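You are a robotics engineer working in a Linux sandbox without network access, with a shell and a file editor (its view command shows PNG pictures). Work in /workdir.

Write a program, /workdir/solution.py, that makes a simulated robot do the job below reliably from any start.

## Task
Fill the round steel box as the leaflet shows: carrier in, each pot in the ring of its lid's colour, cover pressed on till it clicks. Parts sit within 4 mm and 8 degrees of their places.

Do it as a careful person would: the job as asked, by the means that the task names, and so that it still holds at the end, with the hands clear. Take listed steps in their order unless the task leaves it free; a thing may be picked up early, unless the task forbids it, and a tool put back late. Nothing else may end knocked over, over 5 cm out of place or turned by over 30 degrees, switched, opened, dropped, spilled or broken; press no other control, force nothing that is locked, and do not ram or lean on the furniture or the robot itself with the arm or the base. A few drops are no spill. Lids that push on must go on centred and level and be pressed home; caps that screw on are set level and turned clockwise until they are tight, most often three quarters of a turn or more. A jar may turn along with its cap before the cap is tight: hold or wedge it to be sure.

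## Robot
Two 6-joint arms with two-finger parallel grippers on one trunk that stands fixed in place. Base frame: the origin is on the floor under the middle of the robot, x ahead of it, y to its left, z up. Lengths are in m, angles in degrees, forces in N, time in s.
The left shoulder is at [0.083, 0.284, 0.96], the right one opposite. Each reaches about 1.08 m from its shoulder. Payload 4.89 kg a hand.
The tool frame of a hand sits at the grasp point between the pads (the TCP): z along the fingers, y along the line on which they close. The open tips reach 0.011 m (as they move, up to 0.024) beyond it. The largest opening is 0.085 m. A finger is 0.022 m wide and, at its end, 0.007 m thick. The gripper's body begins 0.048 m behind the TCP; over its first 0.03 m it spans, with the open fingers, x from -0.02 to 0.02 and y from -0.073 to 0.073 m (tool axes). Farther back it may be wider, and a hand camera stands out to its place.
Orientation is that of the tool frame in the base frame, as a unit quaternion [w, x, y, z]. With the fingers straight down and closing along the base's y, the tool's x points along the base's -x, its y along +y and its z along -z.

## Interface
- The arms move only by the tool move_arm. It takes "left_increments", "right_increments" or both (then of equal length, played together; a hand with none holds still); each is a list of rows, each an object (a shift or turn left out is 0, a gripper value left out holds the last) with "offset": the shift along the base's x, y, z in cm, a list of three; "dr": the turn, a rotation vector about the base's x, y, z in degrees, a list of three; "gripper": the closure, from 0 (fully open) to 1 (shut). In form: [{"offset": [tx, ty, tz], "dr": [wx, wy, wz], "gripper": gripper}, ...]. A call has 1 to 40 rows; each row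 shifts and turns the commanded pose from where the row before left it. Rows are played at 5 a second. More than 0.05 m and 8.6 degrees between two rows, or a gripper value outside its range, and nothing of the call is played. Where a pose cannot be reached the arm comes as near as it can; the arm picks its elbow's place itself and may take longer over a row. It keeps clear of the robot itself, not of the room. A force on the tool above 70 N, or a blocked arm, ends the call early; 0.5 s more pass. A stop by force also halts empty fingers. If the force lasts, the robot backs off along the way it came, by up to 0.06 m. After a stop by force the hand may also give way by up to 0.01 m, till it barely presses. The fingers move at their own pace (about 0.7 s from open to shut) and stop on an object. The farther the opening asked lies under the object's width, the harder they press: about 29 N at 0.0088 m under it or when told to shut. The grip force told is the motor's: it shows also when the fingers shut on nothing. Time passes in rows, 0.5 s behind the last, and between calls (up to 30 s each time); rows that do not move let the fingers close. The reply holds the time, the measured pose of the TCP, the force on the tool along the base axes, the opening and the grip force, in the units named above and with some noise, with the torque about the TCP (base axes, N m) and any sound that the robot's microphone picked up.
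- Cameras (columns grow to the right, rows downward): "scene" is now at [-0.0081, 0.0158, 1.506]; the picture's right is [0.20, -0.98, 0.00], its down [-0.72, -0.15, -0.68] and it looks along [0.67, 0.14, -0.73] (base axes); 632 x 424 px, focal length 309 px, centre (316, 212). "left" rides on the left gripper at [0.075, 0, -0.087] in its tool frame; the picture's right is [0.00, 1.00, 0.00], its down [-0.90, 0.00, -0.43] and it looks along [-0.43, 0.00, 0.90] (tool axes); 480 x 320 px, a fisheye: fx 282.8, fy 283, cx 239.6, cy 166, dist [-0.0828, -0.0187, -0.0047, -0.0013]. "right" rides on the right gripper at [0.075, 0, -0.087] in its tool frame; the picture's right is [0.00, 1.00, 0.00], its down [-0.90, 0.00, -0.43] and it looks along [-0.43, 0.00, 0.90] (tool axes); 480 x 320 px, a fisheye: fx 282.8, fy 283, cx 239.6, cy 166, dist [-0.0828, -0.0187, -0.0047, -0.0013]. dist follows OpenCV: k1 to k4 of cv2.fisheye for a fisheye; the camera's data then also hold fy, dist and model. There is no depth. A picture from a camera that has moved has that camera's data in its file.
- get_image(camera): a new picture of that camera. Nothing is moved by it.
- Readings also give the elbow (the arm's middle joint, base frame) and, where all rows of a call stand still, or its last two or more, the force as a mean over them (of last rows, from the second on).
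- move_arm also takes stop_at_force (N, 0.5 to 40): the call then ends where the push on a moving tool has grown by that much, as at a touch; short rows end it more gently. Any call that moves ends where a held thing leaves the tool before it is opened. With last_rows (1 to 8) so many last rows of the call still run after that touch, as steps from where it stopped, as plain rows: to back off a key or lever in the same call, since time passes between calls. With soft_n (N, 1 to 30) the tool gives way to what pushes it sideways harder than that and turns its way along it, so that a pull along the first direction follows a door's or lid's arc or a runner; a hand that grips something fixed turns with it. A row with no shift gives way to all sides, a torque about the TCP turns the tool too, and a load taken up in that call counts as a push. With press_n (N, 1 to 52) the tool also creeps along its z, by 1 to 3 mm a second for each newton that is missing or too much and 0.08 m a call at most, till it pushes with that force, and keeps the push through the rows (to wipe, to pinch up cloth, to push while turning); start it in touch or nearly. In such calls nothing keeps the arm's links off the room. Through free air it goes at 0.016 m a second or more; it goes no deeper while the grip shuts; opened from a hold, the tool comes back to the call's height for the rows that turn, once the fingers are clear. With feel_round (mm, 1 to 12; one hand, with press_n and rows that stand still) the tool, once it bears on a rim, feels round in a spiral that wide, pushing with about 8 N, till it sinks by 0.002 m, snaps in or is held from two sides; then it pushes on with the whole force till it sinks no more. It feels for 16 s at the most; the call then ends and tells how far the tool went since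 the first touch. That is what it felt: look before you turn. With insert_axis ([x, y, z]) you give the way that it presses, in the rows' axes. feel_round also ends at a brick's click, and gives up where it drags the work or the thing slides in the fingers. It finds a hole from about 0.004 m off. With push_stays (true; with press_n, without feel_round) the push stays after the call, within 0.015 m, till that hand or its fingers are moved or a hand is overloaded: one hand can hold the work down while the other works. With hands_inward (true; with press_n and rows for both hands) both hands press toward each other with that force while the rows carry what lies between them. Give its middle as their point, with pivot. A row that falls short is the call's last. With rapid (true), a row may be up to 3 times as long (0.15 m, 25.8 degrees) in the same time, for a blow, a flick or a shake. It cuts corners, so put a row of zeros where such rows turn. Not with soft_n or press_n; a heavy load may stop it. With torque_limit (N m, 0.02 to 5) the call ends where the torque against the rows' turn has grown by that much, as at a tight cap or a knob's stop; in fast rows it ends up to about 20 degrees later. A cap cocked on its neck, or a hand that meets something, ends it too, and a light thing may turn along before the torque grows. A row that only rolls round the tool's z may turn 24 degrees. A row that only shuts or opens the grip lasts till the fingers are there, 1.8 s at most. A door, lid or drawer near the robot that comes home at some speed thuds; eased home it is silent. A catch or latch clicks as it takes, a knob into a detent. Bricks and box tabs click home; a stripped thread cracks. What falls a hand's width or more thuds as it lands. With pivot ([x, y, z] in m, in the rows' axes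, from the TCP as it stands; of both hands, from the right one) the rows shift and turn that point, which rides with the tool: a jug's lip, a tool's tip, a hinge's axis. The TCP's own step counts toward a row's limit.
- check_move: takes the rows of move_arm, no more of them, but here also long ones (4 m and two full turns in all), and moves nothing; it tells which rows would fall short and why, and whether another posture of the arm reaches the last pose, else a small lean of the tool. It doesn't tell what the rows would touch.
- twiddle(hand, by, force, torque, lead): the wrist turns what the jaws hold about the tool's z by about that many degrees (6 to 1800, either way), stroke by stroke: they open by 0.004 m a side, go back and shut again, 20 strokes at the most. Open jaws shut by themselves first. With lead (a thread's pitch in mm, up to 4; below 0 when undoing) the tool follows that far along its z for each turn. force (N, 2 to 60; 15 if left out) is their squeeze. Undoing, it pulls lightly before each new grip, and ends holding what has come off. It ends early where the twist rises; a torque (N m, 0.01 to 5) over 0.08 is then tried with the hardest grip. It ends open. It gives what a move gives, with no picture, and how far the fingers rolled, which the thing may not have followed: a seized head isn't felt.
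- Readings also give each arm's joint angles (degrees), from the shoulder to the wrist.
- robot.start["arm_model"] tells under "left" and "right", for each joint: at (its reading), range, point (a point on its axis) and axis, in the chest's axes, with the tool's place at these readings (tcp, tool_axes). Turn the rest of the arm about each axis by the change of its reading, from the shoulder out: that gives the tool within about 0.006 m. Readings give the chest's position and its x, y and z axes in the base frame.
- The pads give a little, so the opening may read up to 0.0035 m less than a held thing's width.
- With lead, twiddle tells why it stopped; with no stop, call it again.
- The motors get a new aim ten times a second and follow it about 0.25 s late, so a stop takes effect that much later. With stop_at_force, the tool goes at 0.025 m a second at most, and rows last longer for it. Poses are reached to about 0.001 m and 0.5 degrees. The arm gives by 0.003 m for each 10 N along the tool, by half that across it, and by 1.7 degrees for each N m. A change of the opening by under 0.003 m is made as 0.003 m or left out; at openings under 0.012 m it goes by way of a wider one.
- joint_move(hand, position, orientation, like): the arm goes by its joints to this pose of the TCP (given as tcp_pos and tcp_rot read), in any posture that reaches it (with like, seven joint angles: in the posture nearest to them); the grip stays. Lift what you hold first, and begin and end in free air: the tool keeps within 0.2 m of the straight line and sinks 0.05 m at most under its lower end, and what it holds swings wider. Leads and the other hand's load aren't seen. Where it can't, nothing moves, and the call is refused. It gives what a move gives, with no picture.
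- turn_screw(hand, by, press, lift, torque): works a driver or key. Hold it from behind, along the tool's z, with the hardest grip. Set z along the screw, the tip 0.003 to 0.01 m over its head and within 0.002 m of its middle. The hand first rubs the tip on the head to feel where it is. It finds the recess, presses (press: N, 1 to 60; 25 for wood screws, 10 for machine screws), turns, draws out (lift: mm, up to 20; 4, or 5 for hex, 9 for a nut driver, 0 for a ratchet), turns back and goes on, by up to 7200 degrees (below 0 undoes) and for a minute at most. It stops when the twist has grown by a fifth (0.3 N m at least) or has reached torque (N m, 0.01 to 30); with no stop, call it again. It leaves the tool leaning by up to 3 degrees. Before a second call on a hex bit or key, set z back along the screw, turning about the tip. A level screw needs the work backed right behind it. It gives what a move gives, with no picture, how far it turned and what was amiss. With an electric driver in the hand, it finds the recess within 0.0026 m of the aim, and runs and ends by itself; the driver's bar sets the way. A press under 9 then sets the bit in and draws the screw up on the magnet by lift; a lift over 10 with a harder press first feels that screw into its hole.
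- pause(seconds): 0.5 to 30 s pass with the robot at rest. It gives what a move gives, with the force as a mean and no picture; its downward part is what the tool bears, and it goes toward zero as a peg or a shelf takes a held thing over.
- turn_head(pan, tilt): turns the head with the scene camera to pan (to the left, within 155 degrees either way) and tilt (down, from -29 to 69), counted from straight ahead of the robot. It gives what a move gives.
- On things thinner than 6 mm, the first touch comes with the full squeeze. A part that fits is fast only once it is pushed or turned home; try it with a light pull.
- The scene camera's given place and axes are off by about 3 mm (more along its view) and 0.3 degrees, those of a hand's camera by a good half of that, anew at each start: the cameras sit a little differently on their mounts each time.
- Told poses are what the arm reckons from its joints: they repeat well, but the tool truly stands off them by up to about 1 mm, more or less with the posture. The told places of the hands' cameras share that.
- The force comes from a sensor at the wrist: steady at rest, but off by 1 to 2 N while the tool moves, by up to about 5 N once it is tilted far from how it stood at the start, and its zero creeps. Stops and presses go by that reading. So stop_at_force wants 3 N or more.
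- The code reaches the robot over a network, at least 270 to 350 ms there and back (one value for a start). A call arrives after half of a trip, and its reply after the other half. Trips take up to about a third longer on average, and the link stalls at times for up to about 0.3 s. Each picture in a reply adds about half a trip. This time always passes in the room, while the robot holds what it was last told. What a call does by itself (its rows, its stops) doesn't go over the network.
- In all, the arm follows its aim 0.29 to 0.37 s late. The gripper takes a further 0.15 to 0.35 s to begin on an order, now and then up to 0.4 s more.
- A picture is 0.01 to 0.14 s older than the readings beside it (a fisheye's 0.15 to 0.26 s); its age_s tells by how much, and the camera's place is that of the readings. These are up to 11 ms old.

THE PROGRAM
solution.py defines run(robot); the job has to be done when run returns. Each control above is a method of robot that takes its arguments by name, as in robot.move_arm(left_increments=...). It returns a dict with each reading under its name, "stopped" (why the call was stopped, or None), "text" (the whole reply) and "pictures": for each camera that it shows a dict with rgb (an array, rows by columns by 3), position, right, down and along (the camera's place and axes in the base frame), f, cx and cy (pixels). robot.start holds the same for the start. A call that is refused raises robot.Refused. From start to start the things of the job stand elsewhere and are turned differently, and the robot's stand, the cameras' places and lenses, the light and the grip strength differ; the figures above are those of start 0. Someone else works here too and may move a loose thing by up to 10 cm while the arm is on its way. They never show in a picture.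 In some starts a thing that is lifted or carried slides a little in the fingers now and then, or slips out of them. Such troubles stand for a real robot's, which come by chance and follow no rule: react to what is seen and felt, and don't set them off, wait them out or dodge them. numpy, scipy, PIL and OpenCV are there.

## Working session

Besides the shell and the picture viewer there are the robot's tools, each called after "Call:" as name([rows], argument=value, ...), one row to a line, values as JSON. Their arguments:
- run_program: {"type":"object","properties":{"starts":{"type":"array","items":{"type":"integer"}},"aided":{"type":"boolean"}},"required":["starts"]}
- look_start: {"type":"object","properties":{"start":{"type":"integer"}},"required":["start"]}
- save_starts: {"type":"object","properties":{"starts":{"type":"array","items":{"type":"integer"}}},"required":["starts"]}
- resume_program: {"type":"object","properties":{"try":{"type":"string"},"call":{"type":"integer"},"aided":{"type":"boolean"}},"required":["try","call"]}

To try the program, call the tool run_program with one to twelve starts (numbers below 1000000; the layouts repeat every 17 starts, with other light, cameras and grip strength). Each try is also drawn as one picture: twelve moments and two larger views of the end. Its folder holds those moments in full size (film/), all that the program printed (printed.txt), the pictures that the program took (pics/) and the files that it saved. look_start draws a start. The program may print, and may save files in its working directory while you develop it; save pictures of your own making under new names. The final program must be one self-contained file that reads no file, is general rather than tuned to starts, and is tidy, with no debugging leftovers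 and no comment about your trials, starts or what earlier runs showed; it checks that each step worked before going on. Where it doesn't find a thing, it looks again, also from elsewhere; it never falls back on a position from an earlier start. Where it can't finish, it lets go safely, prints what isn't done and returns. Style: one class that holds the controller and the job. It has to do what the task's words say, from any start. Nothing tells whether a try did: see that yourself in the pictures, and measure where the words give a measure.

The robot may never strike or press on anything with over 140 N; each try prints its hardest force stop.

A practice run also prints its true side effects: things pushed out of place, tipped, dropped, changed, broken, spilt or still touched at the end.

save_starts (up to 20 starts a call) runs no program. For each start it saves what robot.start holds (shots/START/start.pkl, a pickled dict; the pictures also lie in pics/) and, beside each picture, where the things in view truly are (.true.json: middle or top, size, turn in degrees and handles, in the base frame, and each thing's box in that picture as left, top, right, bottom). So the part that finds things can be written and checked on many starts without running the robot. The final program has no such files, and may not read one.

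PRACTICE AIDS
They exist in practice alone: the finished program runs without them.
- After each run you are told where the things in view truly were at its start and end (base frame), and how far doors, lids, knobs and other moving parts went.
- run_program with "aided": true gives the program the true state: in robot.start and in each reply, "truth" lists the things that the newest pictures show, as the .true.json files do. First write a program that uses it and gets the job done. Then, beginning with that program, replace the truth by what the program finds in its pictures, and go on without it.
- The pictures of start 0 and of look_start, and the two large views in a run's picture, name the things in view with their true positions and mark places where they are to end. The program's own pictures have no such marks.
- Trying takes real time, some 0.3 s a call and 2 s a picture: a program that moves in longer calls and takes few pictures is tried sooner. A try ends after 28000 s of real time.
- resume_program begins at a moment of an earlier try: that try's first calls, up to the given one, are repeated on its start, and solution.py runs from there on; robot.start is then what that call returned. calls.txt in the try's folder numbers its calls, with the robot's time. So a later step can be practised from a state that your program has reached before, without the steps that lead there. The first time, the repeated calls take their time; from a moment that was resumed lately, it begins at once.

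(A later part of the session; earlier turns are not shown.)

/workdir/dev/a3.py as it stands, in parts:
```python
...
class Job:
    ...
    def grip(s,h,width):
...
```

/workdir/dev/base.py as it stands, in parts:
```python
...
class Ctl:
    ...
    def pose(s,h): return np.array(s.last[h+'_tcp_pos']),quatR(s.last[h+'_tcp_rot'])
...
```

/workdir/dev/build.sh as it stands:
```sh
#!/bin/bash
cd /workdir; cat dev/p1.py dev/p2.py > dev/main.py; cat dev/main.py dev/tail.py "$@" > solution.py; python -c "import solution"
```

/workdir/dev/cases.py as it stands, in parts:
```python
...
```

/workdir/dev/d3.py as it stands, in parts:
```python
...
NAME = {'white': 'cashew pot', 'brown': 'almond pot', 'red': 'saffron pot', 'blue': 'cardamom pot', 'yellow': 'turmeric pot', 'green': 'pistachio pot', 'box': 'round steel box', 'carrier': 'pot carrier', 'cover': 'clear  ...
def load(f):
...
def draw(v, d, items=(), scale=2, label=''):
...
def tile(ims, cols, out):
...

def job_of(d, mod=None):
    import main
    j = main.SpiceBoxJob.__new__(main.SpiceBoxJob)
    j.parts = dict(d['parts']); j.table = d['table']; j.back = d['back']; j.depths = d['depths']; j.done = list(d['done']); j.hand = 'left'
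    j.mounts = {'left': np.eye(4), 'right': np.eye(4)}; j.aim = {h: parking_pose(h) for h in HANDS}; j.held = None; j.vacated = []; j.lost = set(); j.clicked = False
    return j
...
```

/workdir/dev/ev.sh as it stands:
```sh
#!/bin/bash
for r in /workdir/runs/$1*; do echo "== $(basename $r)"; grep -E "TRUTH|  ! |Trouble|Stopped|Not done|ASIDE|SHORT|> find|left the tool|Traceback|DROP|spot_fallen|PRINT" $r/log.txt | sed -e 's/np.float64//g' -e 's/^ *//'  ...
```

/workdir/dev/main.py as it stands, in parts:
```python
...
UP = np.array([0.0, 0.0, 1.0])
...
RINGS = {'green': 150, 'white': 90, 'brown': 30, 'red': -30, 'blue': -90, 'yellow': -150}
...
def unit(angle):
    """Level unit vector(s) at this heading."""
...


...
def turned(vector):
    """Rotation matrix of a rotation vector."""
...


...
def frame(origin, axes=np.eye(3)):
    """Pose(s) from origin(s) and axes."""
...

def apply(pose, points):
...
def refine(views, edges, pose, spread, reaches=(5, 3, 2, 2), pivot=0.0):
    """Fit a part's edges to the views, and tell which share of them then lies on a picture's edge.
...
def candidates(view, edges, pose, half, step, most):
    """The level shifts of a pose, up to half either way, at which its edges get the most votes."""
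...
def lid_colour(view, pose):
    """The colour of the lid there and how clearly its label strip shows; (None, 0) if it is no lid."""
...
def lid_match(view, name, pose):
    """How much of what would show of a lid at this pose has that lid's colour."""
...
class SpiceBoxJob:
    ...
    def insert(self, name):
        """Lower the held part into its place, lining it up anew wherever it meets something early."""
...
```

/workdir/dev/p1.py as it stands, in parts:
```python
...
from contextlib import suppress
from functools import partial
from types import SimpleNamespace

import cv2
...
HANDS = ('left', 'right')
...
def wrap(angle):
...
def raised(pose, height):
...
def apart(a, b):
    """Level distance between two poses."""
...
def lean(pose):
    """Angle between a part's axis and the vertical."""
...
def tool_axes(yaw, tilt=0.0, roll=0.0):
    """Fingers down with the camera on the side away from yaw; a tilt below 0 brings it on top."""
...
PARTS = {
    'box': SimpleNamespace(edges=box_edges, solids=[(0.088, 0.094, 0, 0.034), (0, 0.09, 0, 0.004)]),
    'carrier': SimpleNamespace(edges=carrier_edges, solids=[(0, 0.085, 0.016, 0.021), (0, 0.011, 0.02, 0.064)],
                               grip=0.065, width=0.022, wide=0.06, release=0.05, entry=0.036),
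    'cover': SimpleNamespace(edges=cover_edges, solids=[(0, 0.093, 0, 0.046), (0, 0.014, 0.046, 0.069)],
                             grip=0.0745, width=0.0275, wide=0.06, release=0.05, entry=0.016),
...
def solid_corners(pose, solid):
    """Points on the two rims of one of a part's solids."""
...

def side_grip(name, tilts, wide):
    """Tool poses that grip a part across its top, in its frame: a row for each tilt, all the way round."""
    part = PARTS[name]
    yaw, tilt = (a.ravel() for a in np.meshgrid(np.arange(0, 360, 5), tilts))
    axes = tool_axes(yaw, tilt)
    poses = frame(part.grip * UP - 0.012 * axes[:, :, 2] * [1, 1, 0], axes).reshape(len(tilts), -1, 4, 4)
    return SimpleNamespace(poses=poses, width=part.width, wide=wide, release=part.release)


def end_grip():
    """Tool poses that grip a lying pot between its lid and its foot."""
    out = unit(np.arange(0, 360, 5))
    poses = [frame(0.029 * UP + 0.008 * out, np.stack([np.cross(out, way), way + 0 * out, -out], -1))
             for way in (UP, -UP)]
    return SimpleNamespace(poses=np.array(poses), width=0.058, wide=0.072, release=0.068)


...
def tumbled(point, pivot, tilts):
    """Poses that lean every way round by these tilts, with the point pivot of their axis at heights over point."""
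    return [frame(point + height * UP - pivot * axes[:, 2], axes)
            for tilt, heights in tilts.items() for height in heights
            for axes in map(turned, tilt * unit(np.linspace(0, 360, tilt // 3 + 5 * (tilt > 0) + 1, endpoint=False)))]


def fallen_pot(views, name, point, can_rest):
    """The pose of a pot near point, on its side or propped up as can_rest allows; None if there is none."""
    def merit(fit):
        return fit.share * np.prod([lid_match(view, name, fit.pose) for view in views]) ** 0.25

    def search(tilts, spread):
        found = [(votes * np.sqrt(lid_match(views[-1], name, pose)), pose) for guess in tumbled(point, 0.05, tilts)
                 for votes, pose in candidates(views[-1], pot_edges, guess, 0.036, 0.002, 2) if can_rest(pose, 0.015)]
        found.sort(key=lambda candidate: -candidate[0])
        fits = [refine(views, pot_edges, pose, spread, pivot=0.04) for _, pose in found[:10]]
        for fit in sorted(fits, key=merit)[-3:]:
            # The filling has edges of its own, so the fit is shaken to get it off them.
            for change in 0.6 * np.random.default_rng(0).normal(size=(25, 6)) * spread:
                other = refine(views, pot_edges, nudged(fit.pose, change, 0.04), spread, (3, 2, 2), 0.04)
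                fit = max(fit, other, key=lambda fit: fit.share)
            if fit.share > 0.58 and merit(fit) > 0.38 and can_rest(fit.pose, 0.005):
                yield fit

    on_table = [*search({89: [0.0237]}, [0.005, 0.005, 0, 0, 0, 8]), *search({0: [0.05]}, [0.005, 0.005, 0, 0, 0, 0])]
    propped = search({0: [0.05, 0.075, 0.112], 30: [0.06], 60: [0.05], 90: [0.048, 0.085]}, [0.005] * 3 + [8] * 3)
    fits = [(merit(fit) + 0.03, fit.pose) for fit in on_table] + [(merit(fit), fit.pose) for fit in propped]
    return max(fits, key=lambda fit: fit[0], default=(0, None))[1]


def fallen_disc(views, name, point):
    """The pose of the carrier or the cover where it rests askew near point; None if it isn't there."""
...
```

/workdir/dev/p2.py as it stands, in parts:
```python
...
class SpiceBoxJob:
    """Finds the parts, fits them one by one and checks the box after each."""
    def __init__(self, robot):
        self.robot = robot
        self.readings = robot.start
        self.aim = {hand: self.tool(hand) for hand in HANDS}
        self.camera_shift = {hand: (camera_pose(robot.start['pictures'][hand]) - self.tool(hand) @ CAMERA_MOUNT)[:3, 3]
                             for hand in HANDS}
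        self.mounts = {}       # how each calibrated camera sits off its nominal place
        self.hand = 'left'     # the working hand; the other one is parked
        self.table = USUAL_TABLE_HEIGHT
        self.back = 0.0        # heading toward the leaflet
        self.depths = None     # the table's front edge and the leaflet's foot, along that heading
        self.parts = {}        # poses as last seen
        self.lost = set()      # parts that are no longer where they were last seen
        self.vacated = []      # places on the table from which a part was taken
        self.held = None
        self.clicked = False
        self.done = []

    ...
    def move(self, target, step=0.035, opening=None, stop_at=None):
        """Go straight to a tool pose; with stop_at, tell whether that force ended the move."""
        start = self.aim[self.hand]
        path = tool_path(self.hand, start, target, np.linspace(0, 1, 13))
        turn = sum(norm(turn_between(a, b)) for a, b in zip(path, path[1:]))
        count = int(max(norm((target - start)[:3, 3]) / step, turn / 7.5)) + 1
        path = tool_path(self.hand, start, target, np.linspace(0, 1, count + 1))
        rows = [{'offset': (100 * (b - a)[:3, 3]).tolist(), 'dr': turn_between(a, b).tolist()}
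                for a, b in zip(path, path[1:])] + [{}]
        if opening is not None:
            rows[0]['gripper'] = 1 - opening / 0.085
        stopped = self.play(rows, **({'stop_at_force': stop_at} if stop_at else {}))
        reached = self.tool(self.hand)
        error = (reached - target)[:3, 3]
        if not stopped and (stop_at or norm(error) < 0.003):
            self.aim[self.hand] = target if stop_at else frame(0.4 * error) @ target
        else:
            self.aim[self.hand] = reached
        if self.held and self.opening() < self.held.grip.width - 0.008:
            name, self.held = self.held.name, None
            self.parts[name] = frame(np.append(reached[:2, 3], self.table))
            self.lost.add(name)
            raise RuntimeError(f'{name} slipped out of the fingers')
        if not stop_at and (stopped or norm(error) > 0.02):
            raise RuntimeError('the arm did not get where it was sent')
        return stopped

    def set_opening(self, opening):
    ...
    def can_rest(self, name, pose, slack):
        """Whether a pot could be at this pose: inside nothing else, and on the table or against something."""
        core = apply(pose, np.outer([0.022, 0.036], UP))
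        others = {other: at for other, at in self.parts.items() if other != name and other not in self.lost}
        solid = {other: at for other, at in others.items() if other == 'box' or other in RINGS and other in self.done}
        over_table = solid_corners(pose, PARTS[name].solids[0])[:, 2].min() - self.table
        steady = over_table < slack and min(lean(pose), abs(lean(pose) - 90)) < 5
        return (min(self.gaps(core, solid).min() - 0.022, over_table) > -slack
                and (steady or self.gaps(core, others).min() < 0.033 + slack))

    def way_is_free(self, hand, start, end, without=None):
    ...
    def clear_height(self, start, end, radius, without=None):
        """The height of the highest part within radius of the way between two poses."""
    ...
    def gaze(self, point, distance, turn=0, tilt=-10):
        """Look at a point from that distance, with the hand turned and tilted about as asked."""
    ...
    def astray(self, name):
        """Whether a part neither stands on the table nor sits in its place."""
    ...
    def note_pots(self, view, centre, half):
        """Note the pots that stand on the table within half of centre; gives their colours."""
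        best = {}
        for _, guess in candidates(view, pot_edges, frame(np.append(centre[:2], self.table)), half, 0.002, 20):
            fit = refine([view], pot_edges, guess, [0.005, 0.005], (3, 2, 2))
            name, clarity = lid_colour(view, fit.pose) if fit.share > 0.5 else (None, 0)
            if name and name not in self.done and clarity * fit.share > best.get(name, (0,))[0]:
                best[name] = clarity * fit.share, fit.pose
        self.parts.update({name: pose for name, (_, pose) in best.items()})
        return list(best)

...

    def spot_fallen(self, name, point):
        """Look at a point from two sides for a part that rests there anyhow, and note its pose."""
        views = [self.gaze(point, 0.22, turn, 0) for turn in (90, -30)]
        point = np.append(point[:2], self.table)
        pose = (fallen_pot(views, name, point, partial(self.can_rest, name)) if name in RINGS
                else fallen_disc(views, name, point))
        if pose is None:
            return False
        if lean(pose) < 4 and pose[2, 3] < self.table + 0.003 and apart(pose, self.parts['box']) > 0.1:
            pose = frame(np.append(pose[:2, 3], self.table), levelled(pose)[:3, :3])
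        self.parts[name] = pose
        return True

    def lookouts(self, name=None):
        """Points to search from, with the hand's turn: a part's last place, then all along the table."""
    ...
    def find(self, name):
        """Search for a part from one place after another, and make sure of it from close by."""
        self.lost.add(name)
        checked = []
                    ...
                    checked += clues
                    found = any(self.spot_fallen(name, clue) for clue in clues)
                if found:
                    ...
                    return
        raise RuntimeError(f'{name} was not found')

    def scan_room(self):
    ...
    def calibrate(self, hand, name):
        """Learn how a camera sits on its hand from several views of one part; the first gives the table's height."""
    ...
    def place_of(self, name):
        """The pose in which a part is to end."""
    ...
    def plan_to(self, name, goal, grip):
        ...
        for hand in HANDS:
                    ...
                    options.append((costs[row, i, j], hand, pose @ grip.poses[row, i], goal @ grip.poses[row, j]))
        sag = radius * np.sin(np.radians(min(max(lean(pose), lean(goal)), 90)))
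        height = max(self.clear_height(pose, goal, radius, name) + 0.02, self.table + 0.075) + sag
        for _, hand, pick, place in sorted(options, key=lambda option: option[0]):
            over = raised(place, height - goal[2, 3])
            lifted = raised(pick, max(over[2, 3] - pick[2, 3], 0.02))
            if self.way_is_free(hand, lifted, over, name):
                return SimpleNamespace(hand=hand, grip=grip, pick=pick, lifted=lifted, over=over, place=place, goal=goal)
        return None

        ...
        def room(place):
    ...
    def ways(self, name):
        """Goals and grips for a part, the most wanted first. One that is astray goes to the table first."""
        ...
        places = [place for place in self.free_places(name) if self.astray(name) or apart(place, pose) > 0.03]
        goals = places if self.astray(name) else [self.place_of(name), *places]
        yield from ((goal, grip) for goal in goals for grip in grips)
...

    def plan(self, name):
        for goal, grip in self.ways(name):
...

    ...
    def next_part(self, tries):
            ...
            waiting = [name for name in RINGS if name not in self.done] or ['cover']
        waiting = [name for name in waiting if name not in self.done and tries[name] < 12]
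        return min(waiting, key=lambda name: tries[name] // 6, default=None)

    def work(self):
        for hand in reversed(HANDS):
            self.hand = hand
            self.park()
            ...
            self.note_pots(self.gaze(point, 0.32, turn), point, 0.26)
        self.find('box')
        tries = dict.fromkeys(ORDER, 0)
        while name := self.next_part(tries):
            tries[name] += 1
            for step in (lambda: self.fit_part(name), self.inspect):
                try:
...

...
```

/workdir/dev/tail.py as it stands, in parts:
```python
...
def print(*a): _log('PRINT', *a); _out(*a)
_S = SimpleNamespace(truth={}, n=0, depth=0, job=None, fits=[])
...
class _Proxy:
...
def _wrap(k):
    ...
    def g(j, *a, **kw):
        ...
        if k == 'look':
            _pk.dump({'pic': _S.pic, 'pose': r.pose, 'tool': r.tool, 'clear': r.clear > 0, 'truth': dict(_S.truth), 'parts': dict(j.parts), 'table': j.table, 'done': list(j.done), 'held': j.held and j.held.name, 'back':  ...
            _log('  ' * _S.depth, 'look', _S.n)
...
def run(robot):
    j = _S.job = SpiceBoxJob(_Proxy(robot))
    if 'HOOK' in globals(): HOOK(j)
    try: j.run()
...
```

```bash
cd /workdir; grep -A75 "FAKE DROP white" runs/015_start45/log.txt | grep -E "look|spot|note" | cut -c1-150 | tr '\n' ';' | sed 's/  */ /g'; echo; grep -A45 "FAKE DROP brown" runs/015_start48/log.txt | grep -E "look|spot|note" | cut -c1-150 | tr '\n' ';' | sed 's/  */ /g'; echo;  grep -A35 "left the tool" runs/015_start48/log.txt | grep -E "look|spot|note" | cut -c1-150 | tr '\n' ';' | sed 's/  */ /g'
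```

```text
 look 25; look 26; note_pots ['brown'] 0.4s; spot white False [(0.39, 105), (0.41, 71), (0.38, 106)] err [ 94.5 32.9 -13.9] lean 0.0/67 0.4s; look 27; look 28; spot_fallen white False [(0.38, 158), (0.25, 151), (0.48, 143)] err [ 94.5 32.9 -13.9] lean 0.0/67 6.2s; look 29; look 30; spot_fallen white False [(0.22, 190), (0.21, 170), (0.26, 177)] err [ 94.5 32.9 -13.9] lean 0.0/67 6.0s; look 31; note_pots ['brown'] 0.4s; spot white False [(0.31, 40), (0.46, 54), (0.42, 82)] err [ 94.5 32.9 -13.9] lean 0.0/67 0.4s; look 32; look 33; spot_fallen white False [(0.34, 193), (0.28, 164), (0.36, 163)] err [ 94.5 32.9 -13.9] lean 0.0/67 5.9s; look 34; look 35; spot_fallen white False [(0.3, 143), (0.27, 179), (0.42, 179)] err [ 94.5 32.9 -13.9] lean 0.0/67 6.0s; look 36; note_pots ['yellow', 'red', 'brown'] 0.4s; spot white False [(0.22, 73), (0.49, 55), (0.43, 114)] err [ 94.5 32.9 -13.9] lean 0.0/67 0.4s; look 37; look 38; spot_fallen white False [(0.23, 252), (0.17, 259), (0.18, 277)] err [ 94.5 32.9 -13.9] lean 0.0/67 6.4s; look 39; look 40; spot_fallen white False [(0.23, 252), (0.19, 234), (0.23, 228)] err [ 94.5 32.9 -13.9] lean 0.0/67 6.5s; look 41; note_pots ['blue', 'yellow', 'red', 'brown'] 0.4s; spot white False [(0.28, 83), (0.27, 72), (0.39, 68)] err [ 94.5 32.9 -13.9] lean 0.0/67 0.4s; look 42; look 43; spot_fallen white False [(0.37, 164), (0.28, 171), (0.42, 177)] err [ 94.5 32.9 -13.9] lean 0.0/67 6.1s; look 44; look 45; spot_fallen white True [(0.4, 254), (0.31, 230), (0.32, 232)] err [-0.2 -1. -0.2] lean 66.1/67 5.8s;
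 look 44; look 45; note_pots ['yellow', 'red'] 0.4s; spot brown False [(0.3, 53), (0.26, 75), (0.25, 42)] err [-68.3 53.3 6.2] lean 0.0/89 0.4s; look 46; look 47; spot_fallen brown False [(0.26, 189), (0.27, 178), (0.28, 168)] err [-68.3 53.3 6.2] lean 0.0/89 6.2s; look 48; look 49; spot_fallen brown False [(0.21, 289), (0.18, 289), (0.27, 291)] err [-68.3 53.3 6.2] lean 0.0/89 5.5s; look 50; note_pots ['yellow'] 0.3s; spot brown False [(0.2, 67), (0.36, 90), (0.44, 99)] err [-68.3 53.3 6.2] lean 0.0/89 0.3s; look 51; look 52; spot_fallen brown True [(0.28, 187), (0.25, 178), (0.27, 173)] err [ 0.4 -0.2 0.5] lean 89.0/89 4.8s; look 53; spot box True [(0.97, 132)] err [ 0.3 -1.3 0.2] lean 0.0/0 0.0s;
 look 25; look 26; note_pots ['yellow', 'brown'] 0.4s; spot white False [(0.2, 47), (0.28, 69), (0.51, 39)] err [125.1 -11.6 6.2] lean 0.0/89 0.4s; look 27; look 28; spot_fallen white False [(0.4, 156), (0.31, 158), (0.41, 153)] err [125.1 -11.6 6.2] lean 0.0/89 6.1s; look 29; look 30; spot_fallen white True [(0.26, 158), (0.24, 159), (0.29, 159)] err [-0.7 -0.6 0.5] lean 89.0/89 5.6s; look 31; note_pots [] 0.3s;
```

```bash
cd /workdir; grep -n -A32 "FAKE DROP red" runs/015_start46/log.txt | grep -E "look|spot" | cut -c1-60 | tr '\n' ';'; sed -n 36,42p runs/015_start44/log.txt; cat > /tmp/v.py <<'E'
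import sys; sys.path.insert(0,'/workdir/dev')
from d3 import *
ims=[]
for run,ns in (('015_start46',[53,54,55]),('015_start45',[26,27,28,44,45]),('015_start44',[11]),('015_start48',[45,46,47])):
    for n in ns:
        v,d=load(f'/workdir/runs/{run}/v{n:03d}.pkl'); ims.append(draw(v,d,[],1,f'{run[-2:]} {n}'))
tile(ims,3,'/workdir/m0.png')
E
python /tmp/v.py
```

```text
290-   look 52;301-       look 53;303-       spot red False [(0.23, 85), (0.33, 79), (0.51, 55;305-         look 54;307-         look 55;308-       spot_fallen red False [(0.46, 159), (0.3, 160), (;310-         look 56;313-         look 57;314-       spot_fallen red False [(0.26, 163), (0.24, 142), ;   > approach carrier
     plan carrier left [58  0  0] [45  0  0]  0.06 0.2s
     48.3 l 8  [0.7067, 0.2754, 0.8756] F [0.4, -0.1, 0.1] w 0.0603   
     look 10
     note_pots ['white']   0.2s
     confirm carrier True [(1.0, 262)] err [-0.8 -0.5  0.7] lean 0.0/0 0.0s
     plan carrier left [58  0  0] [45  0  0]  0.06 0.2s
```

View /workdir/m0.png

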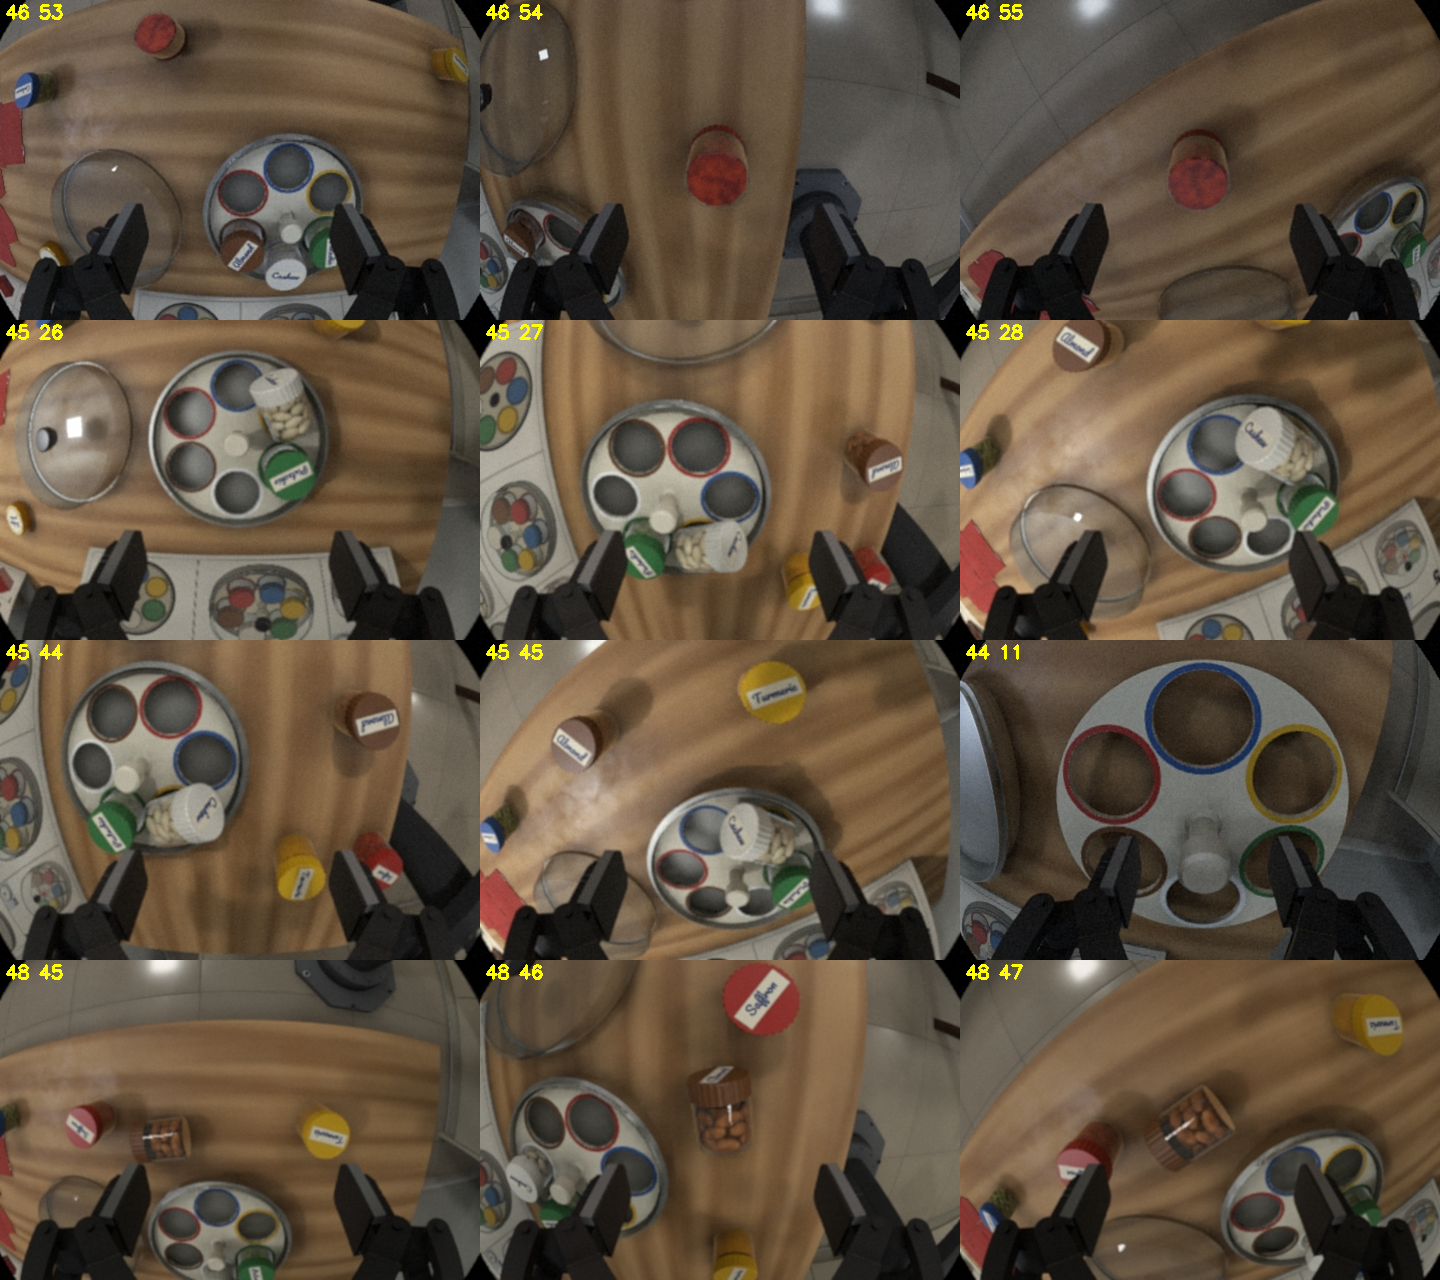

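```bash
cd /workdir; cat >> dev/cases.py <<'E'
def searches(pattern='015_*', most=4):
    for run in sorted(glob.glob(f'/workdir/runs/{pattern}')):
        L=[l.split() for l in open(run+'/log.txt') if l.split()[:1] in (['look'],['spot_fallen'])]
        cnt={}
        for i,l in enumerate(L):
            if l[0]=='spot_fallen' and L[i-1][0]==L[i-2][0]=='look':
                cnt[l[1]]=cnt.get(l[1],0)+1
                if cnt[l[1]]>most and l[2]=='False': continue
                vs=[load(f'{run}/v{int(x[1]):03d}.pkl') for x in L[i-2:i]]
                yield os.path.basename(run)[-2:]+':'+L[i-2][1], l[1], vs, vs[-1][1]['truth'][NAME[l[1]]], apply(vs[1][0].pose,0.22*UP), l[2]
E
cat > /tmp/u.py <<'E'
import sys,time; sys.path.insert(0,'/workdir/dev')
from cases import *
for k,(run,name,vs,t,pt,res) in enumerate(searches()):
    if k%2!=int(sys.argv[1]) or name not in RINGS: continue
    views=[v for v,_ in vs]; c=np.array(t['centre']); tilt=t['tilt']
    best=None
    for h in range(0,360,10):
        ax=turned(tilt*unit(h)); p=frame(c-0.029*ax[:,2],ax)
        f=refine(views,pot_edges,p,[0.002]*3+[1,1,4],(3,2,2),0.029)
        f.m=f.share*np.prod([lid_match(v,name,f.pose) for v in views])**.25
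        if best is None or f.m>best.m: best=f
    lid=apply(best.pose,0.05*UP)
    print(run,name,tilt,res,'share %.2f n %d merit %.2f'%(best.share,best.count,best.m),'off',np.round((lid-pt)*1000))
E
(python /tmp/u.py 0 > /tmp/o0 2>&1 &  python /tmp/u.py 1 > /tmp/o1 2>&1; wait); cat /tmp/o0 /tmp/o1 | sort
```

```text
43:21 green 0 True share 0.91 n 162 merit 0.70 off [15.  1. 18.]
43:50 red 89 True share 0.67 n 300 merit 0.44 off [ 0. -9. -3.]
44:24 white 0 False share 0.63 n 52 merit 0.00 off [-215.   19.   -4.]
44:26 white 0 False share 0.57 n 66 merit 0.00 off [-246. -192.   26.]
44:59 blue 65 True share 0.78 n 302 merit 0.59 off [ 9. 13. -2.]
45:27 white 67 False share 0.73 n 246 merit 0.63 off [-50.  36.  -3.]
45:29 white 67 False share 0.53 n 40 merit 0.00 off [-215.  169.   27.]
45:32 white 67 False share 0.76 n 245 merit 0.64 off [-54.  37.  -3.]
45:34 white 67 False share 0.74 n 261 merit 0.59 off [-114.   41.   -3.]
45:44 white 67 True share 0.73 n 236 merit 0.61 off [19. 26. -3.]
45:67 red 89 True share 0.62 n 289 merit 0.41 off [-3.  9. -1.]
46:21 green 89 True share 0.70 n 284 merit 0.55 off [-2. -3. -4.]
46:54 red 180 False share 0.84 n 160 merit 0.45 off [  1.  -1. -19.]
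46:56 red 180 False share 0.00 n 0 merit 0.00 off [-250.   93.  -17.]
46:59 red 180 False share 0.81 n 160 merit 0.42 off [  8.  -1. -18.]
46:61 red 180 False share 0.57 n 112 merit 0.00 off [  23. -232.  -48.]
47:27 green 89 True share 0.82 n 298 merit 0.55 off [-2. -4.  0.]
47:35 green 89 True share 0.85 n 293 merit 0.55 off [-2. -6. -0.]
47:74 blue 89 True share 0.66 n 287 merit 0.43 off [ -3. -11.  -3.]
48:27 white 89 False share 0.31 n 87 merit 0.00 off [-250.   92.  -32.]
48:29 white 89 True share 0.63 n 287 merit 0.49 off [-4.  2. -1.]
48:46 brown 89 False share 0.66 n 290 merit 0.49 off [ 22. -20.  -2.]
48:48 brown 89 False share 0.49 n 228 merit 0.37 off [  11. -161.  -31.]
48:51 brown 89 True share 0.66 n 292 merit 0.48 off [ 11. -14.  -1.]
48:78 blue 89 True share 0.70 n 287 merit 0.48 off [ -8. -11.  -2.]
```

```bash
cd /workdir; cat > /tmp/v.py <<'E'
import sys; sys.path.insert(0,'/workdir/dev')
from d3 import *
v,d=load('/workdir/runs/015_start44/v010.pkl'); v2,d2=load('/workdir/runs/015_start44/v011.pkl')
p=d2['parts']['white']; print(p[:3,3],d['depths'],p[:3,3]@unit(d['back']),lid_colour(v,p),refine([v],pot_edges,p,[1e-5]*2,(2,)))
tile([draw(v,d,[(pot_edges,p,(255,0,255))],2)],1,'/workdir/m0.png')
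# statistics of all pot detections
import main
rows=[]
for f in sorted(glob.glob('/workdir/runs/01[45]_start*/v0[0-3]*.pkl'))[::2]:
    v,d=load(f)
    if d['held'] or d['depths'] is None or len(d['truth'])<9: continue
    c=apply(v.pose,0.2*UP)
    for _,g in candidates(v,pot_edges,frame(np.append(c[:2],d['table'])),0.2,0.002,20):
        fit=refine([v],pot_edges,g,[.005,.005],(3,2,2))
        if fit.share>.5:
            n,cl=lid_colour(v,fit.pose)
            if n and n not in d['done']:
                t=d['truth'][NAME[n]]; e=norm(fit.pose[:2,3]-t['centre'][:2])
                rows.append((n,e,fit.share,fit.count,cl,f[-16:],fit.pose[:3,3]@unit(d['back'])-d['depths'][1],t['centre'][2]))
good=[r for r in rows if r[1]<.008]
for n in RINGS: 
    a=np.array([r[2:5] for r in good if r[0]==n]); print(n,len(a),np.percentile(a,[0,5,50],axis=0).T.round(2).tolist())
for r in rows:
    if r[1]>=.008: print(r[0],np.round(r[1:5],2),r[5],round(r[6],3),r[7])
E
python /tmp/v.py
```

```text
[0.808 0.34  0.741] (np.float64(0.432799635135349), np.float64(0.8527996351353492)) 0.8090742466221473 ('white', np.float64(4.603627099852214)) namespace(pose=array([[1.   , 0.   , 0.   , 0.808],
       [0.   , 1.   , 0.   , 0.34 ],
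       [0.   , 0.   , 1.   , 0.741],
       [0.   , 0.   , 0.   , 1.   ]]), mount=array([[1., 0., 0., 0.],
       [0., 1., 0., 0.],
       [0., 0., 1., 0.],
       [0., 0., 0., 1.]]), share=np.float64(0.5141954402316686), count=71)
green 28 [[0.63, 0.68, 0.92], [61.0, 66.25, 80.0], [12.67, 14.64, 23.01]]
white 36 [[0.57, 0.72, 0.92], [62.0, 67.75, 80.0], [3.19, 3.92, 8.54]]
brown 36 [[0.51, 0.57, 0.77], [64.0, 66.0, 92.0], [6.77, 10.61, 24.65]]
red 38 [[0.53, 0.61, 0.9], [36.0, 66.9, 83.0], [6.12, 12.34, 21.98]]
blue 22 [[0.63, 0.66, 0.84], [57.0, 58.25, 93.0], [10.49, 12.08, 22.21]]
yellow 43 [[0.6, 0.62, 0.84], [58.0, 60.1, 86.0], [6.51, 7.08, 15.78]]
red [ 0.34  0.51 85.    3.83] start43/v008.pkl 0.035 0.769
brown [ 0.35  0.59 74.    3.06] start43/v032.pkl -0.122 0.769
white [ 0.27  0.53 71.    4.77] start44/v010.pkl -0.044 0.769
brown [ 0.21  0.71 74.    3.65] start45/v026.pkl -0.12 0.769
brown [ 0.16  0.57 61.    3.44] start45/v026.pkl -0.172 0.769
brown [ 0.18  0.57 75.    2.9 ] start47/v032.pkl -0.134 0.769
brown [ 0.19  0.54 73.    3.17] start48/v034.pkl -0.122 0.769
```

View /workdir/m0.png

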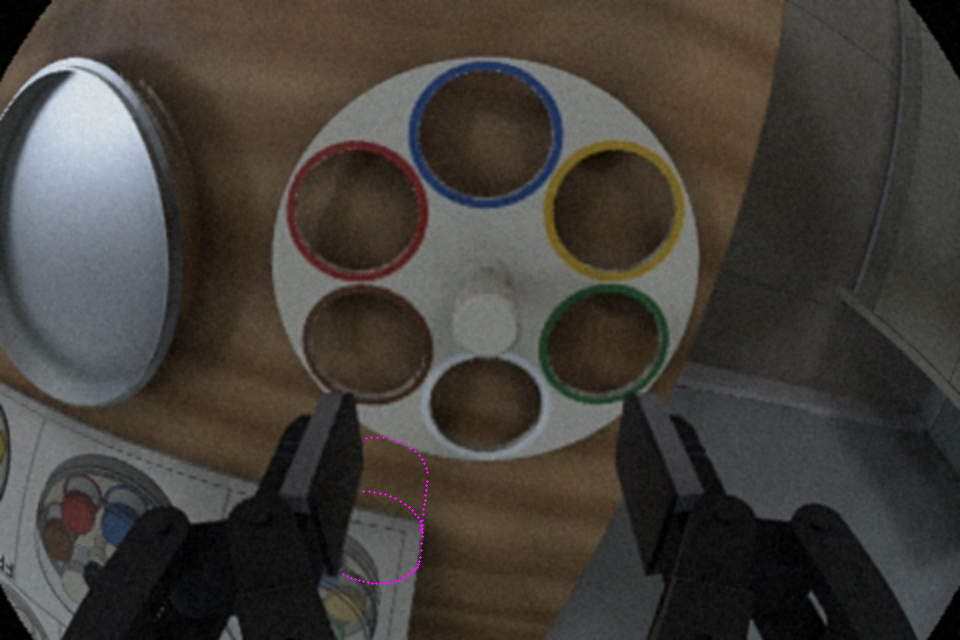

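```bash
cd /workdir; python - <<'E'
p1=open('dev/p1.py').read(); p2=open('dev/p2.py').read()
def rep(s,a,b):
    assert s.count(a)==1,(s.count(a),a)
    return s.replace(a,b)
p1=rep(p1,p1[p1.index('def side_grip('):p1.index('def end_grip(')],'''def side_grip(name, tilts, wide):
    """Tool poses that grip a part across its top, in its frame: a row for each tilt, all the way round."""
    part = PARTS[name]
    yaw, tilt = (a.ravel() for a in np.meshgrid(np.arange(0, 360, 5), tilts))
    axes = tool_axes(yaw, tilt)
    poses = frame(part.grip * UP - 0.012 * axes[:, :, 2] * [1, 1, 0], axes).reshape(len(tilts), -1, 4, 4)
    return SimpleNamespace(poses=poses, width=part.width, wide=wide, release=part.release)


def foot_grip(grip):
    """A pot's side grip made from the other end."""
    poses = frame(0.06 * UP, turned([180, 0, 0])) @ grip.poses
    return SimpleNamespace(poses=poses, width=0.045, wide=grip.wide, release=grip.release)


''')
p1=rep(p1,'''    return [frame(point + height * UP - pivot * axes[:, 2], axes)
            for tilt, heights in tilts.items() for height in heights
            for axes in map(turned, tilt * unit(np.linspace(0, 360, tilt // 3 + 5 * (tilt > 0) + 1, endpoint=False)))]
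''','''    ways = {tilt: unit(np.linspace(0, 360, tilt // 3 + 6 if tilt % 180 else 1, endpoint=False)) for tilt in tilts}
    return [frame(point + height * UP - pivot * axes[:, 2], axes)
            for tilt, heights in tilts.items() for height in heights for axes in map(turned, tilt * ways[tilt])]
''')
p1=rep(p1,"pot_edges, guess, 0.036, 0.002, 2) if","pot_edges, guess, 0.064, 0.002, 3) if")
p1=rep(p1,"for _, pose in found[:10]]","for _, pose in found[:24]]")
p1=rep(p1,'''    on_table = [*search({89: [0.0237]}, [0.005, 0.005, 0, 0, 0, 8]), *search({0: [0.05]}, [0.005, 0.005, 0, 0, 0, 0])]
''','''    on_table = [*search({89: [0.0237]}, [0.005, 0.005, 0, 0, 0, 8]),
                *search({0: [0.05], 180: [0.008]}, [0.005, 0.005, 0, 0, 0, 0])]
''')
p1=rep(p1,"fit.share > 0.58 and merit(fit) > 0.38","fit.share > 0.56 and merit(fit) > 0.35")
p2=rep(p2,"min(lean(pose), abs(lean(pose) - 90)) < 5","abs(wrap(4 * lean(pose))) < 20")
p2=rep(p2,'''            if name and name not in self.done and clarity * fit.share > best.get(name, (0,))[0]:
                best[name] = clarity * fit.share, fit.pose
''','''            elsewhere = name in self.parts and name not in self.lost and apart(fit.pose, self.parts[name]) > 0.12
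            if name and name not in self.done and clarity * fit.share > best.get(name, (5 * elsewhere,))[0]:
                best[name] = clarity * fit.share, fit.pose
''')
p2=rep(p2,'''        sag = radius * np.sin(np.radians(min(max(lean(pose), lean(goal)), 90)))
        height = max(self.clear_height(pose, goal, radius, name) + 0.02, self.table + 0.075) + sag
        for _, hand, pick, place in sorted(options, key=lambda option: option[0]):
            over = raised(place, height - goal[2, 3])
            lifted = raised(pick, max(over[2, 3] - pick[2, 3], 0.02))
            if self.way_is_free(hand, lifted, over, name):
''','''        height = max(self.clear_height(pose, goal, radius, name) + 0.02, self.table + 0.075)
        for _, hand, pick, place in sorted(options, key=lambda option: option[0]):
            hang = max(pick[2, 3] - lowest(name, pose), place[2, 3] - lowest(name, goal))
            over = raised(place, height + hang - place[2, 3])
            lifted = raised(pick, max(height + hang - pick[2, 3], 0.02))
            if self.way_is_free(hand, lifted, over, name):
''')
p1=rep(p1,'def side_grip(','''def lowest(name, pose):
    """The height of a part's lowest point."""
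    return solid_corners(pose, (0, PARTS[name].solids[0][1], 0, PARTS[name].solids[0][3]))[:, 2].min()


def side_grip(''')
p2=rep(p2,"solid_corners(pose, PARTS[name].solids[0])[:, 2].min() - self.table","lowest(name, pose) - self.table")
p2=rep(p2,p2[p2.index("        goals = places if self.astray(name)"):p2.index("    def plan(self")],'''        if lean(pose) < 110:
            yield from product(places if self.astray(name) else [self.place_of(name), *places], grips)
        if lean(pose) > 45:
            # A pot that is upside down or can't be taken by its lid is laid down where there is room.
            headings = [turned(90 * unit(self.back + turn)) for turn in (-90, 90, -30, 150, -150, 30)]
            lying = [frame(place[:3, 3] + 0.0235 * UP - 0.029 * axes[:, 2], axes) for place in places for axes in headings]
            yield from product(lying, [end_grip(), *map(foot_grip, grips)])

''')
p1=rep(p1,'from functools import partial\n','from functools import partial\nfrom itertools import product\n')
p2=rep(p2,'''        self.lost.add(name)
        checked = []
        for point, turn in self.lookouts(name):
            with suppress(RuntimeError):
                view = self.gaze(point, 0.32, turn)
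''','''        self.lost.add(name)
        checked, misses = [], self.missed.count(name)
        for point, turn in self.lookouts(name):
            with suppress(RuntimeError):
                view = self.gaze(point, 0.32, turn + 60 * misses)
''')
p2=rep(p2,"found = any(self.spot_fallen(name, clue) for clue in clues)","found = any(self.spot_fallen(name, clue, 60 * misses) for clue in clues)")
p2=rep(p2,"def spot_fallen(self, name, point):","def spot_fallen(self, name, point, turn):")
p2=rep(p2,"views = [self.gaze(point, 0.22, turn, 0) for turn in (90, -30)]","views = [self.gaze(point, 0.22, turn + side, 0) for side in (90, -30)]")
p2=rep(p2,'''        raise RuntimeError(f'{name} was not found')
''','''        self.missed.append(name)
        raise RuntimeError(f'{name} was not found')
''')
p2=rep(p2,'''        self.vacated = []  ''','''        self.missed = []       # a part's name for each search that did not find it
        self.vacated = []  ''')
p2=rep(p2,"if name not in self.done and tries[name] < 12]","if name not in self.done and tries[name] + 4 * self.missed.count(name) < 12]")
open('dev/p1.py','w').write(p1); open('dev/p2.py','w').write(p2)
E
sed -i "s/j.lost = set();/j.lost = set(); j.missed = [];/" dev/d3.py
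cat > dev/t_search.py <<'E'
import sys,time; sys.path.insert(0,'/workdir/dev')
from cases import *
for k,(run,name,vs,t,pt,res) in enumerate(searches(sys.argv[2] if len(sys.argv)>2 else '015_*')):
    if k%2!=int(sys.argv[1]): continue
    views=[v for v,_ in vs]; j=job_of(vs[1][1]); j.lost={name}; t0=time.time(); H={'carrier':.032,'cover':.0345}.get(name,.029)
    p=fallen_pot(views,name,np.append(pt[:2],j.table),lambda p,s:j.can_rest(name,p,s)) if name in RINGS else fallen_disc(views,name,np.append(pt[:2],j.table))
    print(run,name,t['tilt'],res,'off',int(1000*norm((pt-t['centre'])[:2])),None if p is None else (round(float(lean(p))),round(float(norm(apply(p,H*UP)-t['centre'])*1000),1)),f'{time.time()-t0:.0f}s')
E
dev/build.sh; (python dev/t_search.py 0 > /tmp/o0 2>&1 &  python dev/t_search.py 1 > /tmp/o1 2>&1; wait); cat /tmp/o0 /tmp/o1 | sort
```

```text
43:21 green 0 True off 14 (0, 0.5) 9s
43:50 red 89 True off 11 (89, 1.0) 9s
44:24 white 0 False off 215 None 9s
44:26 white 0 False off 311 None 8s
44:59 blue 65 True off 15 (64, 0.7) 10s
45:27 white 67 False off 70 (66, 0.8) 9s
45:29 white 67 False off 285 None 9s
45:32 white 67 False off 73 (66, 0.8) 9s
45:34 white 67 False off 123 None 10s
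45:44 white 67 True off 51 (67, 0.9) 9s
45:67 red 89 True off 12 (89, 0.8) 9s
46:21 green 89 True off 21 (89, 2.0) 9s
46:54 red 180 False off 0 (180, 0.9) 9s
46:56 red 180 False off 266 None 9s
46:59 red 180 False off 6 (180, 1.0) 10s
46:61 red 180 False off 233 None 9s
47:27 green 89 True off 18 (89, 0.5) 10s
47:35 green 89 True off 16 (89, 1.0) 10s
47:74 blue 89 True off 18 (89, 1.8) 9s
48:27 white 89 False off 274 None 9s
48:29 white 89 True off 16 (89, 0.7) 9s
48:46 brown 89 False off 9 (89, 0.8) 9s
48:48 brown 89 False off 173 None 9s
48:51 brown 89 True off 5 (89, 0.7) 9s
48:78 blue 89 True off 13 (89, 0.6) 9s
```

```bash
cd /workdir; python - <<'E'
p2=open('dev/p2.py').read()
def rep(s,a,b):
    assert s.count(a)==1,(s.count(a),a)
    return s.replace(a,b)
p2=rep(p2,'''    def work(self):
        for hand in reversed(HANDS):
''','''    def survey(self):
        """Clear the head's view, get the lie of the table and take a first look at all parts."""
        for hand in reversed(HANDS):
''')
p2=rep(p2,'''        self.find('box')
        tries =''','''        self.find('box')

    def work(self):
        self.survey()
        tries =''')
open('dev/p2.py','w').write(p2)
t=open('dev/tail.py').read()
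t=rep(t,"'depths': j.depths}","'depths': j.depths, 'state': {k: getattr(j, k) for k in 'mounts vacated camera_shift hand lost'.split()}}")
t=rep(t,"    j = _S.job = SpiceBoxJob(_Proxy(robot))\n","""    proxy = _Proxy(robot)
    if 'RESUME' in globals():
        pics = {h: robot.get_image(camera=h)['pictures'][h] for h in HANDS}
        proxy.start = {**robot.pause(seconds=0.5), 'pictures': pics}
    j = _S.job = SpiceBoxJob(proxy)
    if 'RESUME' in globals():
        def survey():
            d = _pk.loads(RESUME)
            for k in 'parts table back depths done'.split(): setattr(j, k, d[k])
            for k, v in d['state'].items(): setattr(j, k, v)
            if j.hand not in j.mounts: j.calibrate(j.hand, 'box')
        j.survey = survey
""")
open('dev/tail.py','w').write(t)
E
cat > dev/mkresume.py <<'E'
import sys,pickle,glob; sys.path.insert(0,'/workdir/dev')
from p1 import *
run,n=sys.argv[1],int(sys.argv[2])
d=pickle.load(open(f'/workdir/runs/{run}/v{n:03d}.pkl','rb'))
if 'state' not in d:
    d0=pickle.load(open(f'/workdir/runs/{run}/v009.pkl','rb'))
    d['state']={'mounts':{'x':np.eye(4)},'vacated':[d0['parts'][k] for k in d['done']],'hand':sys.argv[3],'lost':set(sys.argv[4:])}
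open('/tmp/resume.py','w').write('RESUME = %r\n'%pickle.dumps({k:d[k] for k in 'parts table back depths done state'.split()}))
E
python dev/mkresume.py 015_start46 52 right red; dev/build.sh /tmp/resume.py; grep -nE "^ *[0-9]+" runs/015_start46/calls.txt | sed -n 1,2p; awk '$0 ~ /31[4-9]\.[0-9]/' runs/015_start46/calls.txt | cut -c1-120 | head
```

```text
1:1 2.8 s move_arm
2:2 6.1 s move_arm
148 314.4 s move_arm
149 316.2 s move_arm
150 318.4 s move_arm
151 318.8 s get_image
491 1316.6 s move_arm
492 1317.0 s get_image
493 1319.0 s move_arm
494 1319.4 s get_image
```

Call:
resume_program(try="015_start46", call=151, aided=true)

```text
start 46: the program ran to its end; ended at 669 s after 155 calls; force stops 0; side effects: none; picture: runs/016_start46/film.png
truly, at the start (base frame, m): round steel box middle [0.752, 0.094, 0.757], turned -45.0 degrees; pot carrier middle [0.578, 0.228, 0.772], turned -14.0 degrees; almond pot middle [0.768, -0.117, 0.769], turned -73.0 degrees; cashew pot middle [0.611, 0.014, 0.769], turned 152.0 degrees; pistachio pot middle [0.696, -0.053, 0.769], turned -14.0 degrees; turmeric pot middle [0.444, 0.112, 0.769], turned -67.0 degrees; cardamom pot middle [0.866, -0.25, 0.769], turned -42.0 degrees; saffron pot middle [0.632, -0.131, 0.769], turned -98.0 degrees; clear cover middle [0.92, -0.045, 0.774], turned -52.0 degrees; leaflet middle [0.92, 0.263, 0.873], turned -45.0 degrees; red gift box left inner wall middle [0.977, -0.279, 0.741], turned to 0.0 degrees (shut 90.0, open 0.0); red gift box left front ear middle [0.975, -0.403, 0.741], turned to -0.0 degrees (shut 90.0, open 0.0); red gift box left wall top middle [1.003, -0.305, 0.741], turned to 0.0 degrees (shut 90.0, open 0.0); red gift box left outer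 wall middle [1.029, -0.332, 0.741], turned to -0.0 degrees (shut 90.0, open 0.0)
truly, at the end (base frame, m): round steel box middle [0.752, 0.094, 0.757], turned -45.0 degrees; pot carrier middle [0.753, 0.094, 0.776], turned -45.0 degrees; almond pot middle [0.807, 0.079, 0.773], turned -168.0 degrees; cashew pot middle [0.792, 0.134, 0.773], turned 126.0 degrees; pistachio pot middle [0.738, 0.148, 0.773], turned 51.0 degrees; turmeric pot middle [0.698, 0.108, 0.773], turned -52.0 degrees; cardamom pot middle [0.713, 0.054, 0.773], turned -64.0 degrees; saffron pot middle [0.767, 0.04, 0.773], turned -41.0 degrees; clear cover middle [0.752, 0.094, 0.802], turned -52.0 degrees
truly, parts that move: red gift box left inner wall turns from 90 (shut) to 0 (open) degrees: 0 at the start, 0 to 0 on the way, 0 at the end; red gift box left front ear turns from 90 (shut) to 0 (open) degrees: -0 at the start, -0 to -0 on the way, -0 at the end; red gift box left wall top turns from 90 (shut) to 0 (open) degrees: 0 at the start, 0 to 0 on the way, 0 at the end; red gift box left outer wall turns from 90 (shut) to 0 (open) degrees: -0 at the start, -0 to -0 on the way, -0 at the end; red gift box left back ear turns from 90 (shut) to 0 (open) degrees: 0 at the start, 0 to 0 on the way, 0 at the end; red gift box left lid wing turns from 90 (shut) to 0 (open) degrees: 0 at the start, 0 to 0 on the way, 0 at the end; red gift box front wall turns from 90 (shut) to 0 (open) degrees: 0 at the start, 0 to 0 on the way, 0 at the end
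Trouble: cover is not between the fingers.
The box is filled and its cover is on.
```

```bash
cd /workdir; dev/ev.sh 016; grep -B22 -A12 "! take cover" runs/016_start46/log.txt | cut -c1-150
```

```text
== 016_start46
> find red
spot_fallen red True  err [ 0.5 -0.3  0.2] lean 180.0/180 9.5s
plan red left [45 55  0] [ 45 -35   0] ASIDE 0.068 0.4s
TRUTH saffron pot [0.58, 0.228, 0.764] -> [0.577, 0.232, 0.763] -54.0 89
plan red left [45 25  0] [ 96 -65   0] ASIDE 0.068 0.4s
> find red
spot_fallen red True  err [ 0.6 -0.7  0.5] lean 89.0/89 9.0s
plan red left [45 24 -2] [ 96 -65   0] ASIDE 0.068 0.3s
TRUTH clear cover [0.92, -0.045, 0.774] -> [0.881, -0.094, 0.774] -52.0 0
! take cover RuntimeError('cover is not between the fingers') 
PRINT Trouble: cover is not between the fingers.
PRINT The box is filled and its cover is on.
   confirm carrier True [(0.96, 99)] err [ 0.8 -0.5 -0. ] lean 0.0/0 0.0s
   confirm green True [(0.64, 92)] err [ 0.4  0.1 -0. ] lean 0.0/0 0.0s
   confirm white True [(0.71, 100)] err [ 1.  -0.3 -0. ] lean 0.0/0 0.0s
   confirm brown True [(0.61, 95)] err [ 0.4  0.  -0. ] lean 0.0/0 0.0s
   confirm red True [(0.8, 81)] err [ 0.5 -0.3 -0. ] lean 0.0/0 0.0s
   confirm blue True [(0.91, 68)] err [-0.1 -0.4 -0. ] lean 0.0/0 0.0s
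   confirm yellow True [(0.88, 80)] err [ 0.3  0.5 -0. ] lean 0.0/0 0.0s
 DONE ['carrier', 'green', 'white', 'brown', 'red', 'blue', 'yellow']
 > fit_part cover
   > approach cover
     plan cover right [40 10  0] [45 10  0]  0.06 0.2s
     611.8 r 8  [0.9166, -0.0481, 0.8845] F [-0.4, 0.7, 0.4] w 0.0605   
     look 42
     note_pots []   0.2s
     confirm cover True [(0.77, 242)] err [0.8 0.4 0.7] lean 0.0/0 0.0s
     plan cover right [30 10  0] [45 10  0]  0.06 0.2s
   > take cover
     TRUTH clear cover [0.92, -0.045, 0.774] -> [0.881, -0.094, 0.774] -52.0 0
     614.5 r 3  [0.9192, -0.0457, 0.8495] F [-0.2, 0.6, 0.0] w 0.0605   
     617.7 r 10 5 [0.919, -0.0461, 0.8146] F [-0.8, -0.2, 0.8] w 0.0605   
     look 43
     confirm cover False [(0.11, 210)] err [39.8 49.4  0.7] lean 0.0/0 0.0s
   ! take cover RuntimeError('cover is not between the fingers') [(0.11, 210)]
 ! fit_part cover RuntimeError('cover is not between the fingers') [(0.11, 210)]
PRINT Trouble: cover is not between the fingers.
 620.0 r 4  [0.9189, -0.0458, 0.8655] F [-0.3, 1.0, 0.0] w 0.0605   
 > inspect
   622.7 r 8  [0.7317, 0.074, 0.8947] F [-0.6, 0.5, 1.2] w 0.0851   
   look 44
   confirm box True [(1.0, 125)] err [0.5 0.  0.2] lean 0.0/0 0.0s
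   confirm carrier True [(0.99, 97)] err [ 1.1 -0.5 -0. ] lean 0.0/0 0.0s
   confirm green True [(0.65, 92)] err [ 0.8  0.  -0. ] lean 0.0/0 0.0s
   confirm white True [(0.67, 100)] err [ 1.4 -0.2 -0. ] lean 0.0/0 0.0s
   confirm brown True [(0.66, 95)] err [ 0.5 -0.1 -0. ] lean 0.0/0 0.0s
   confirm red True [(0.83, 81)] err [ 0.7 -0.3 -0. ] lean 0.0/0 0.0s
```

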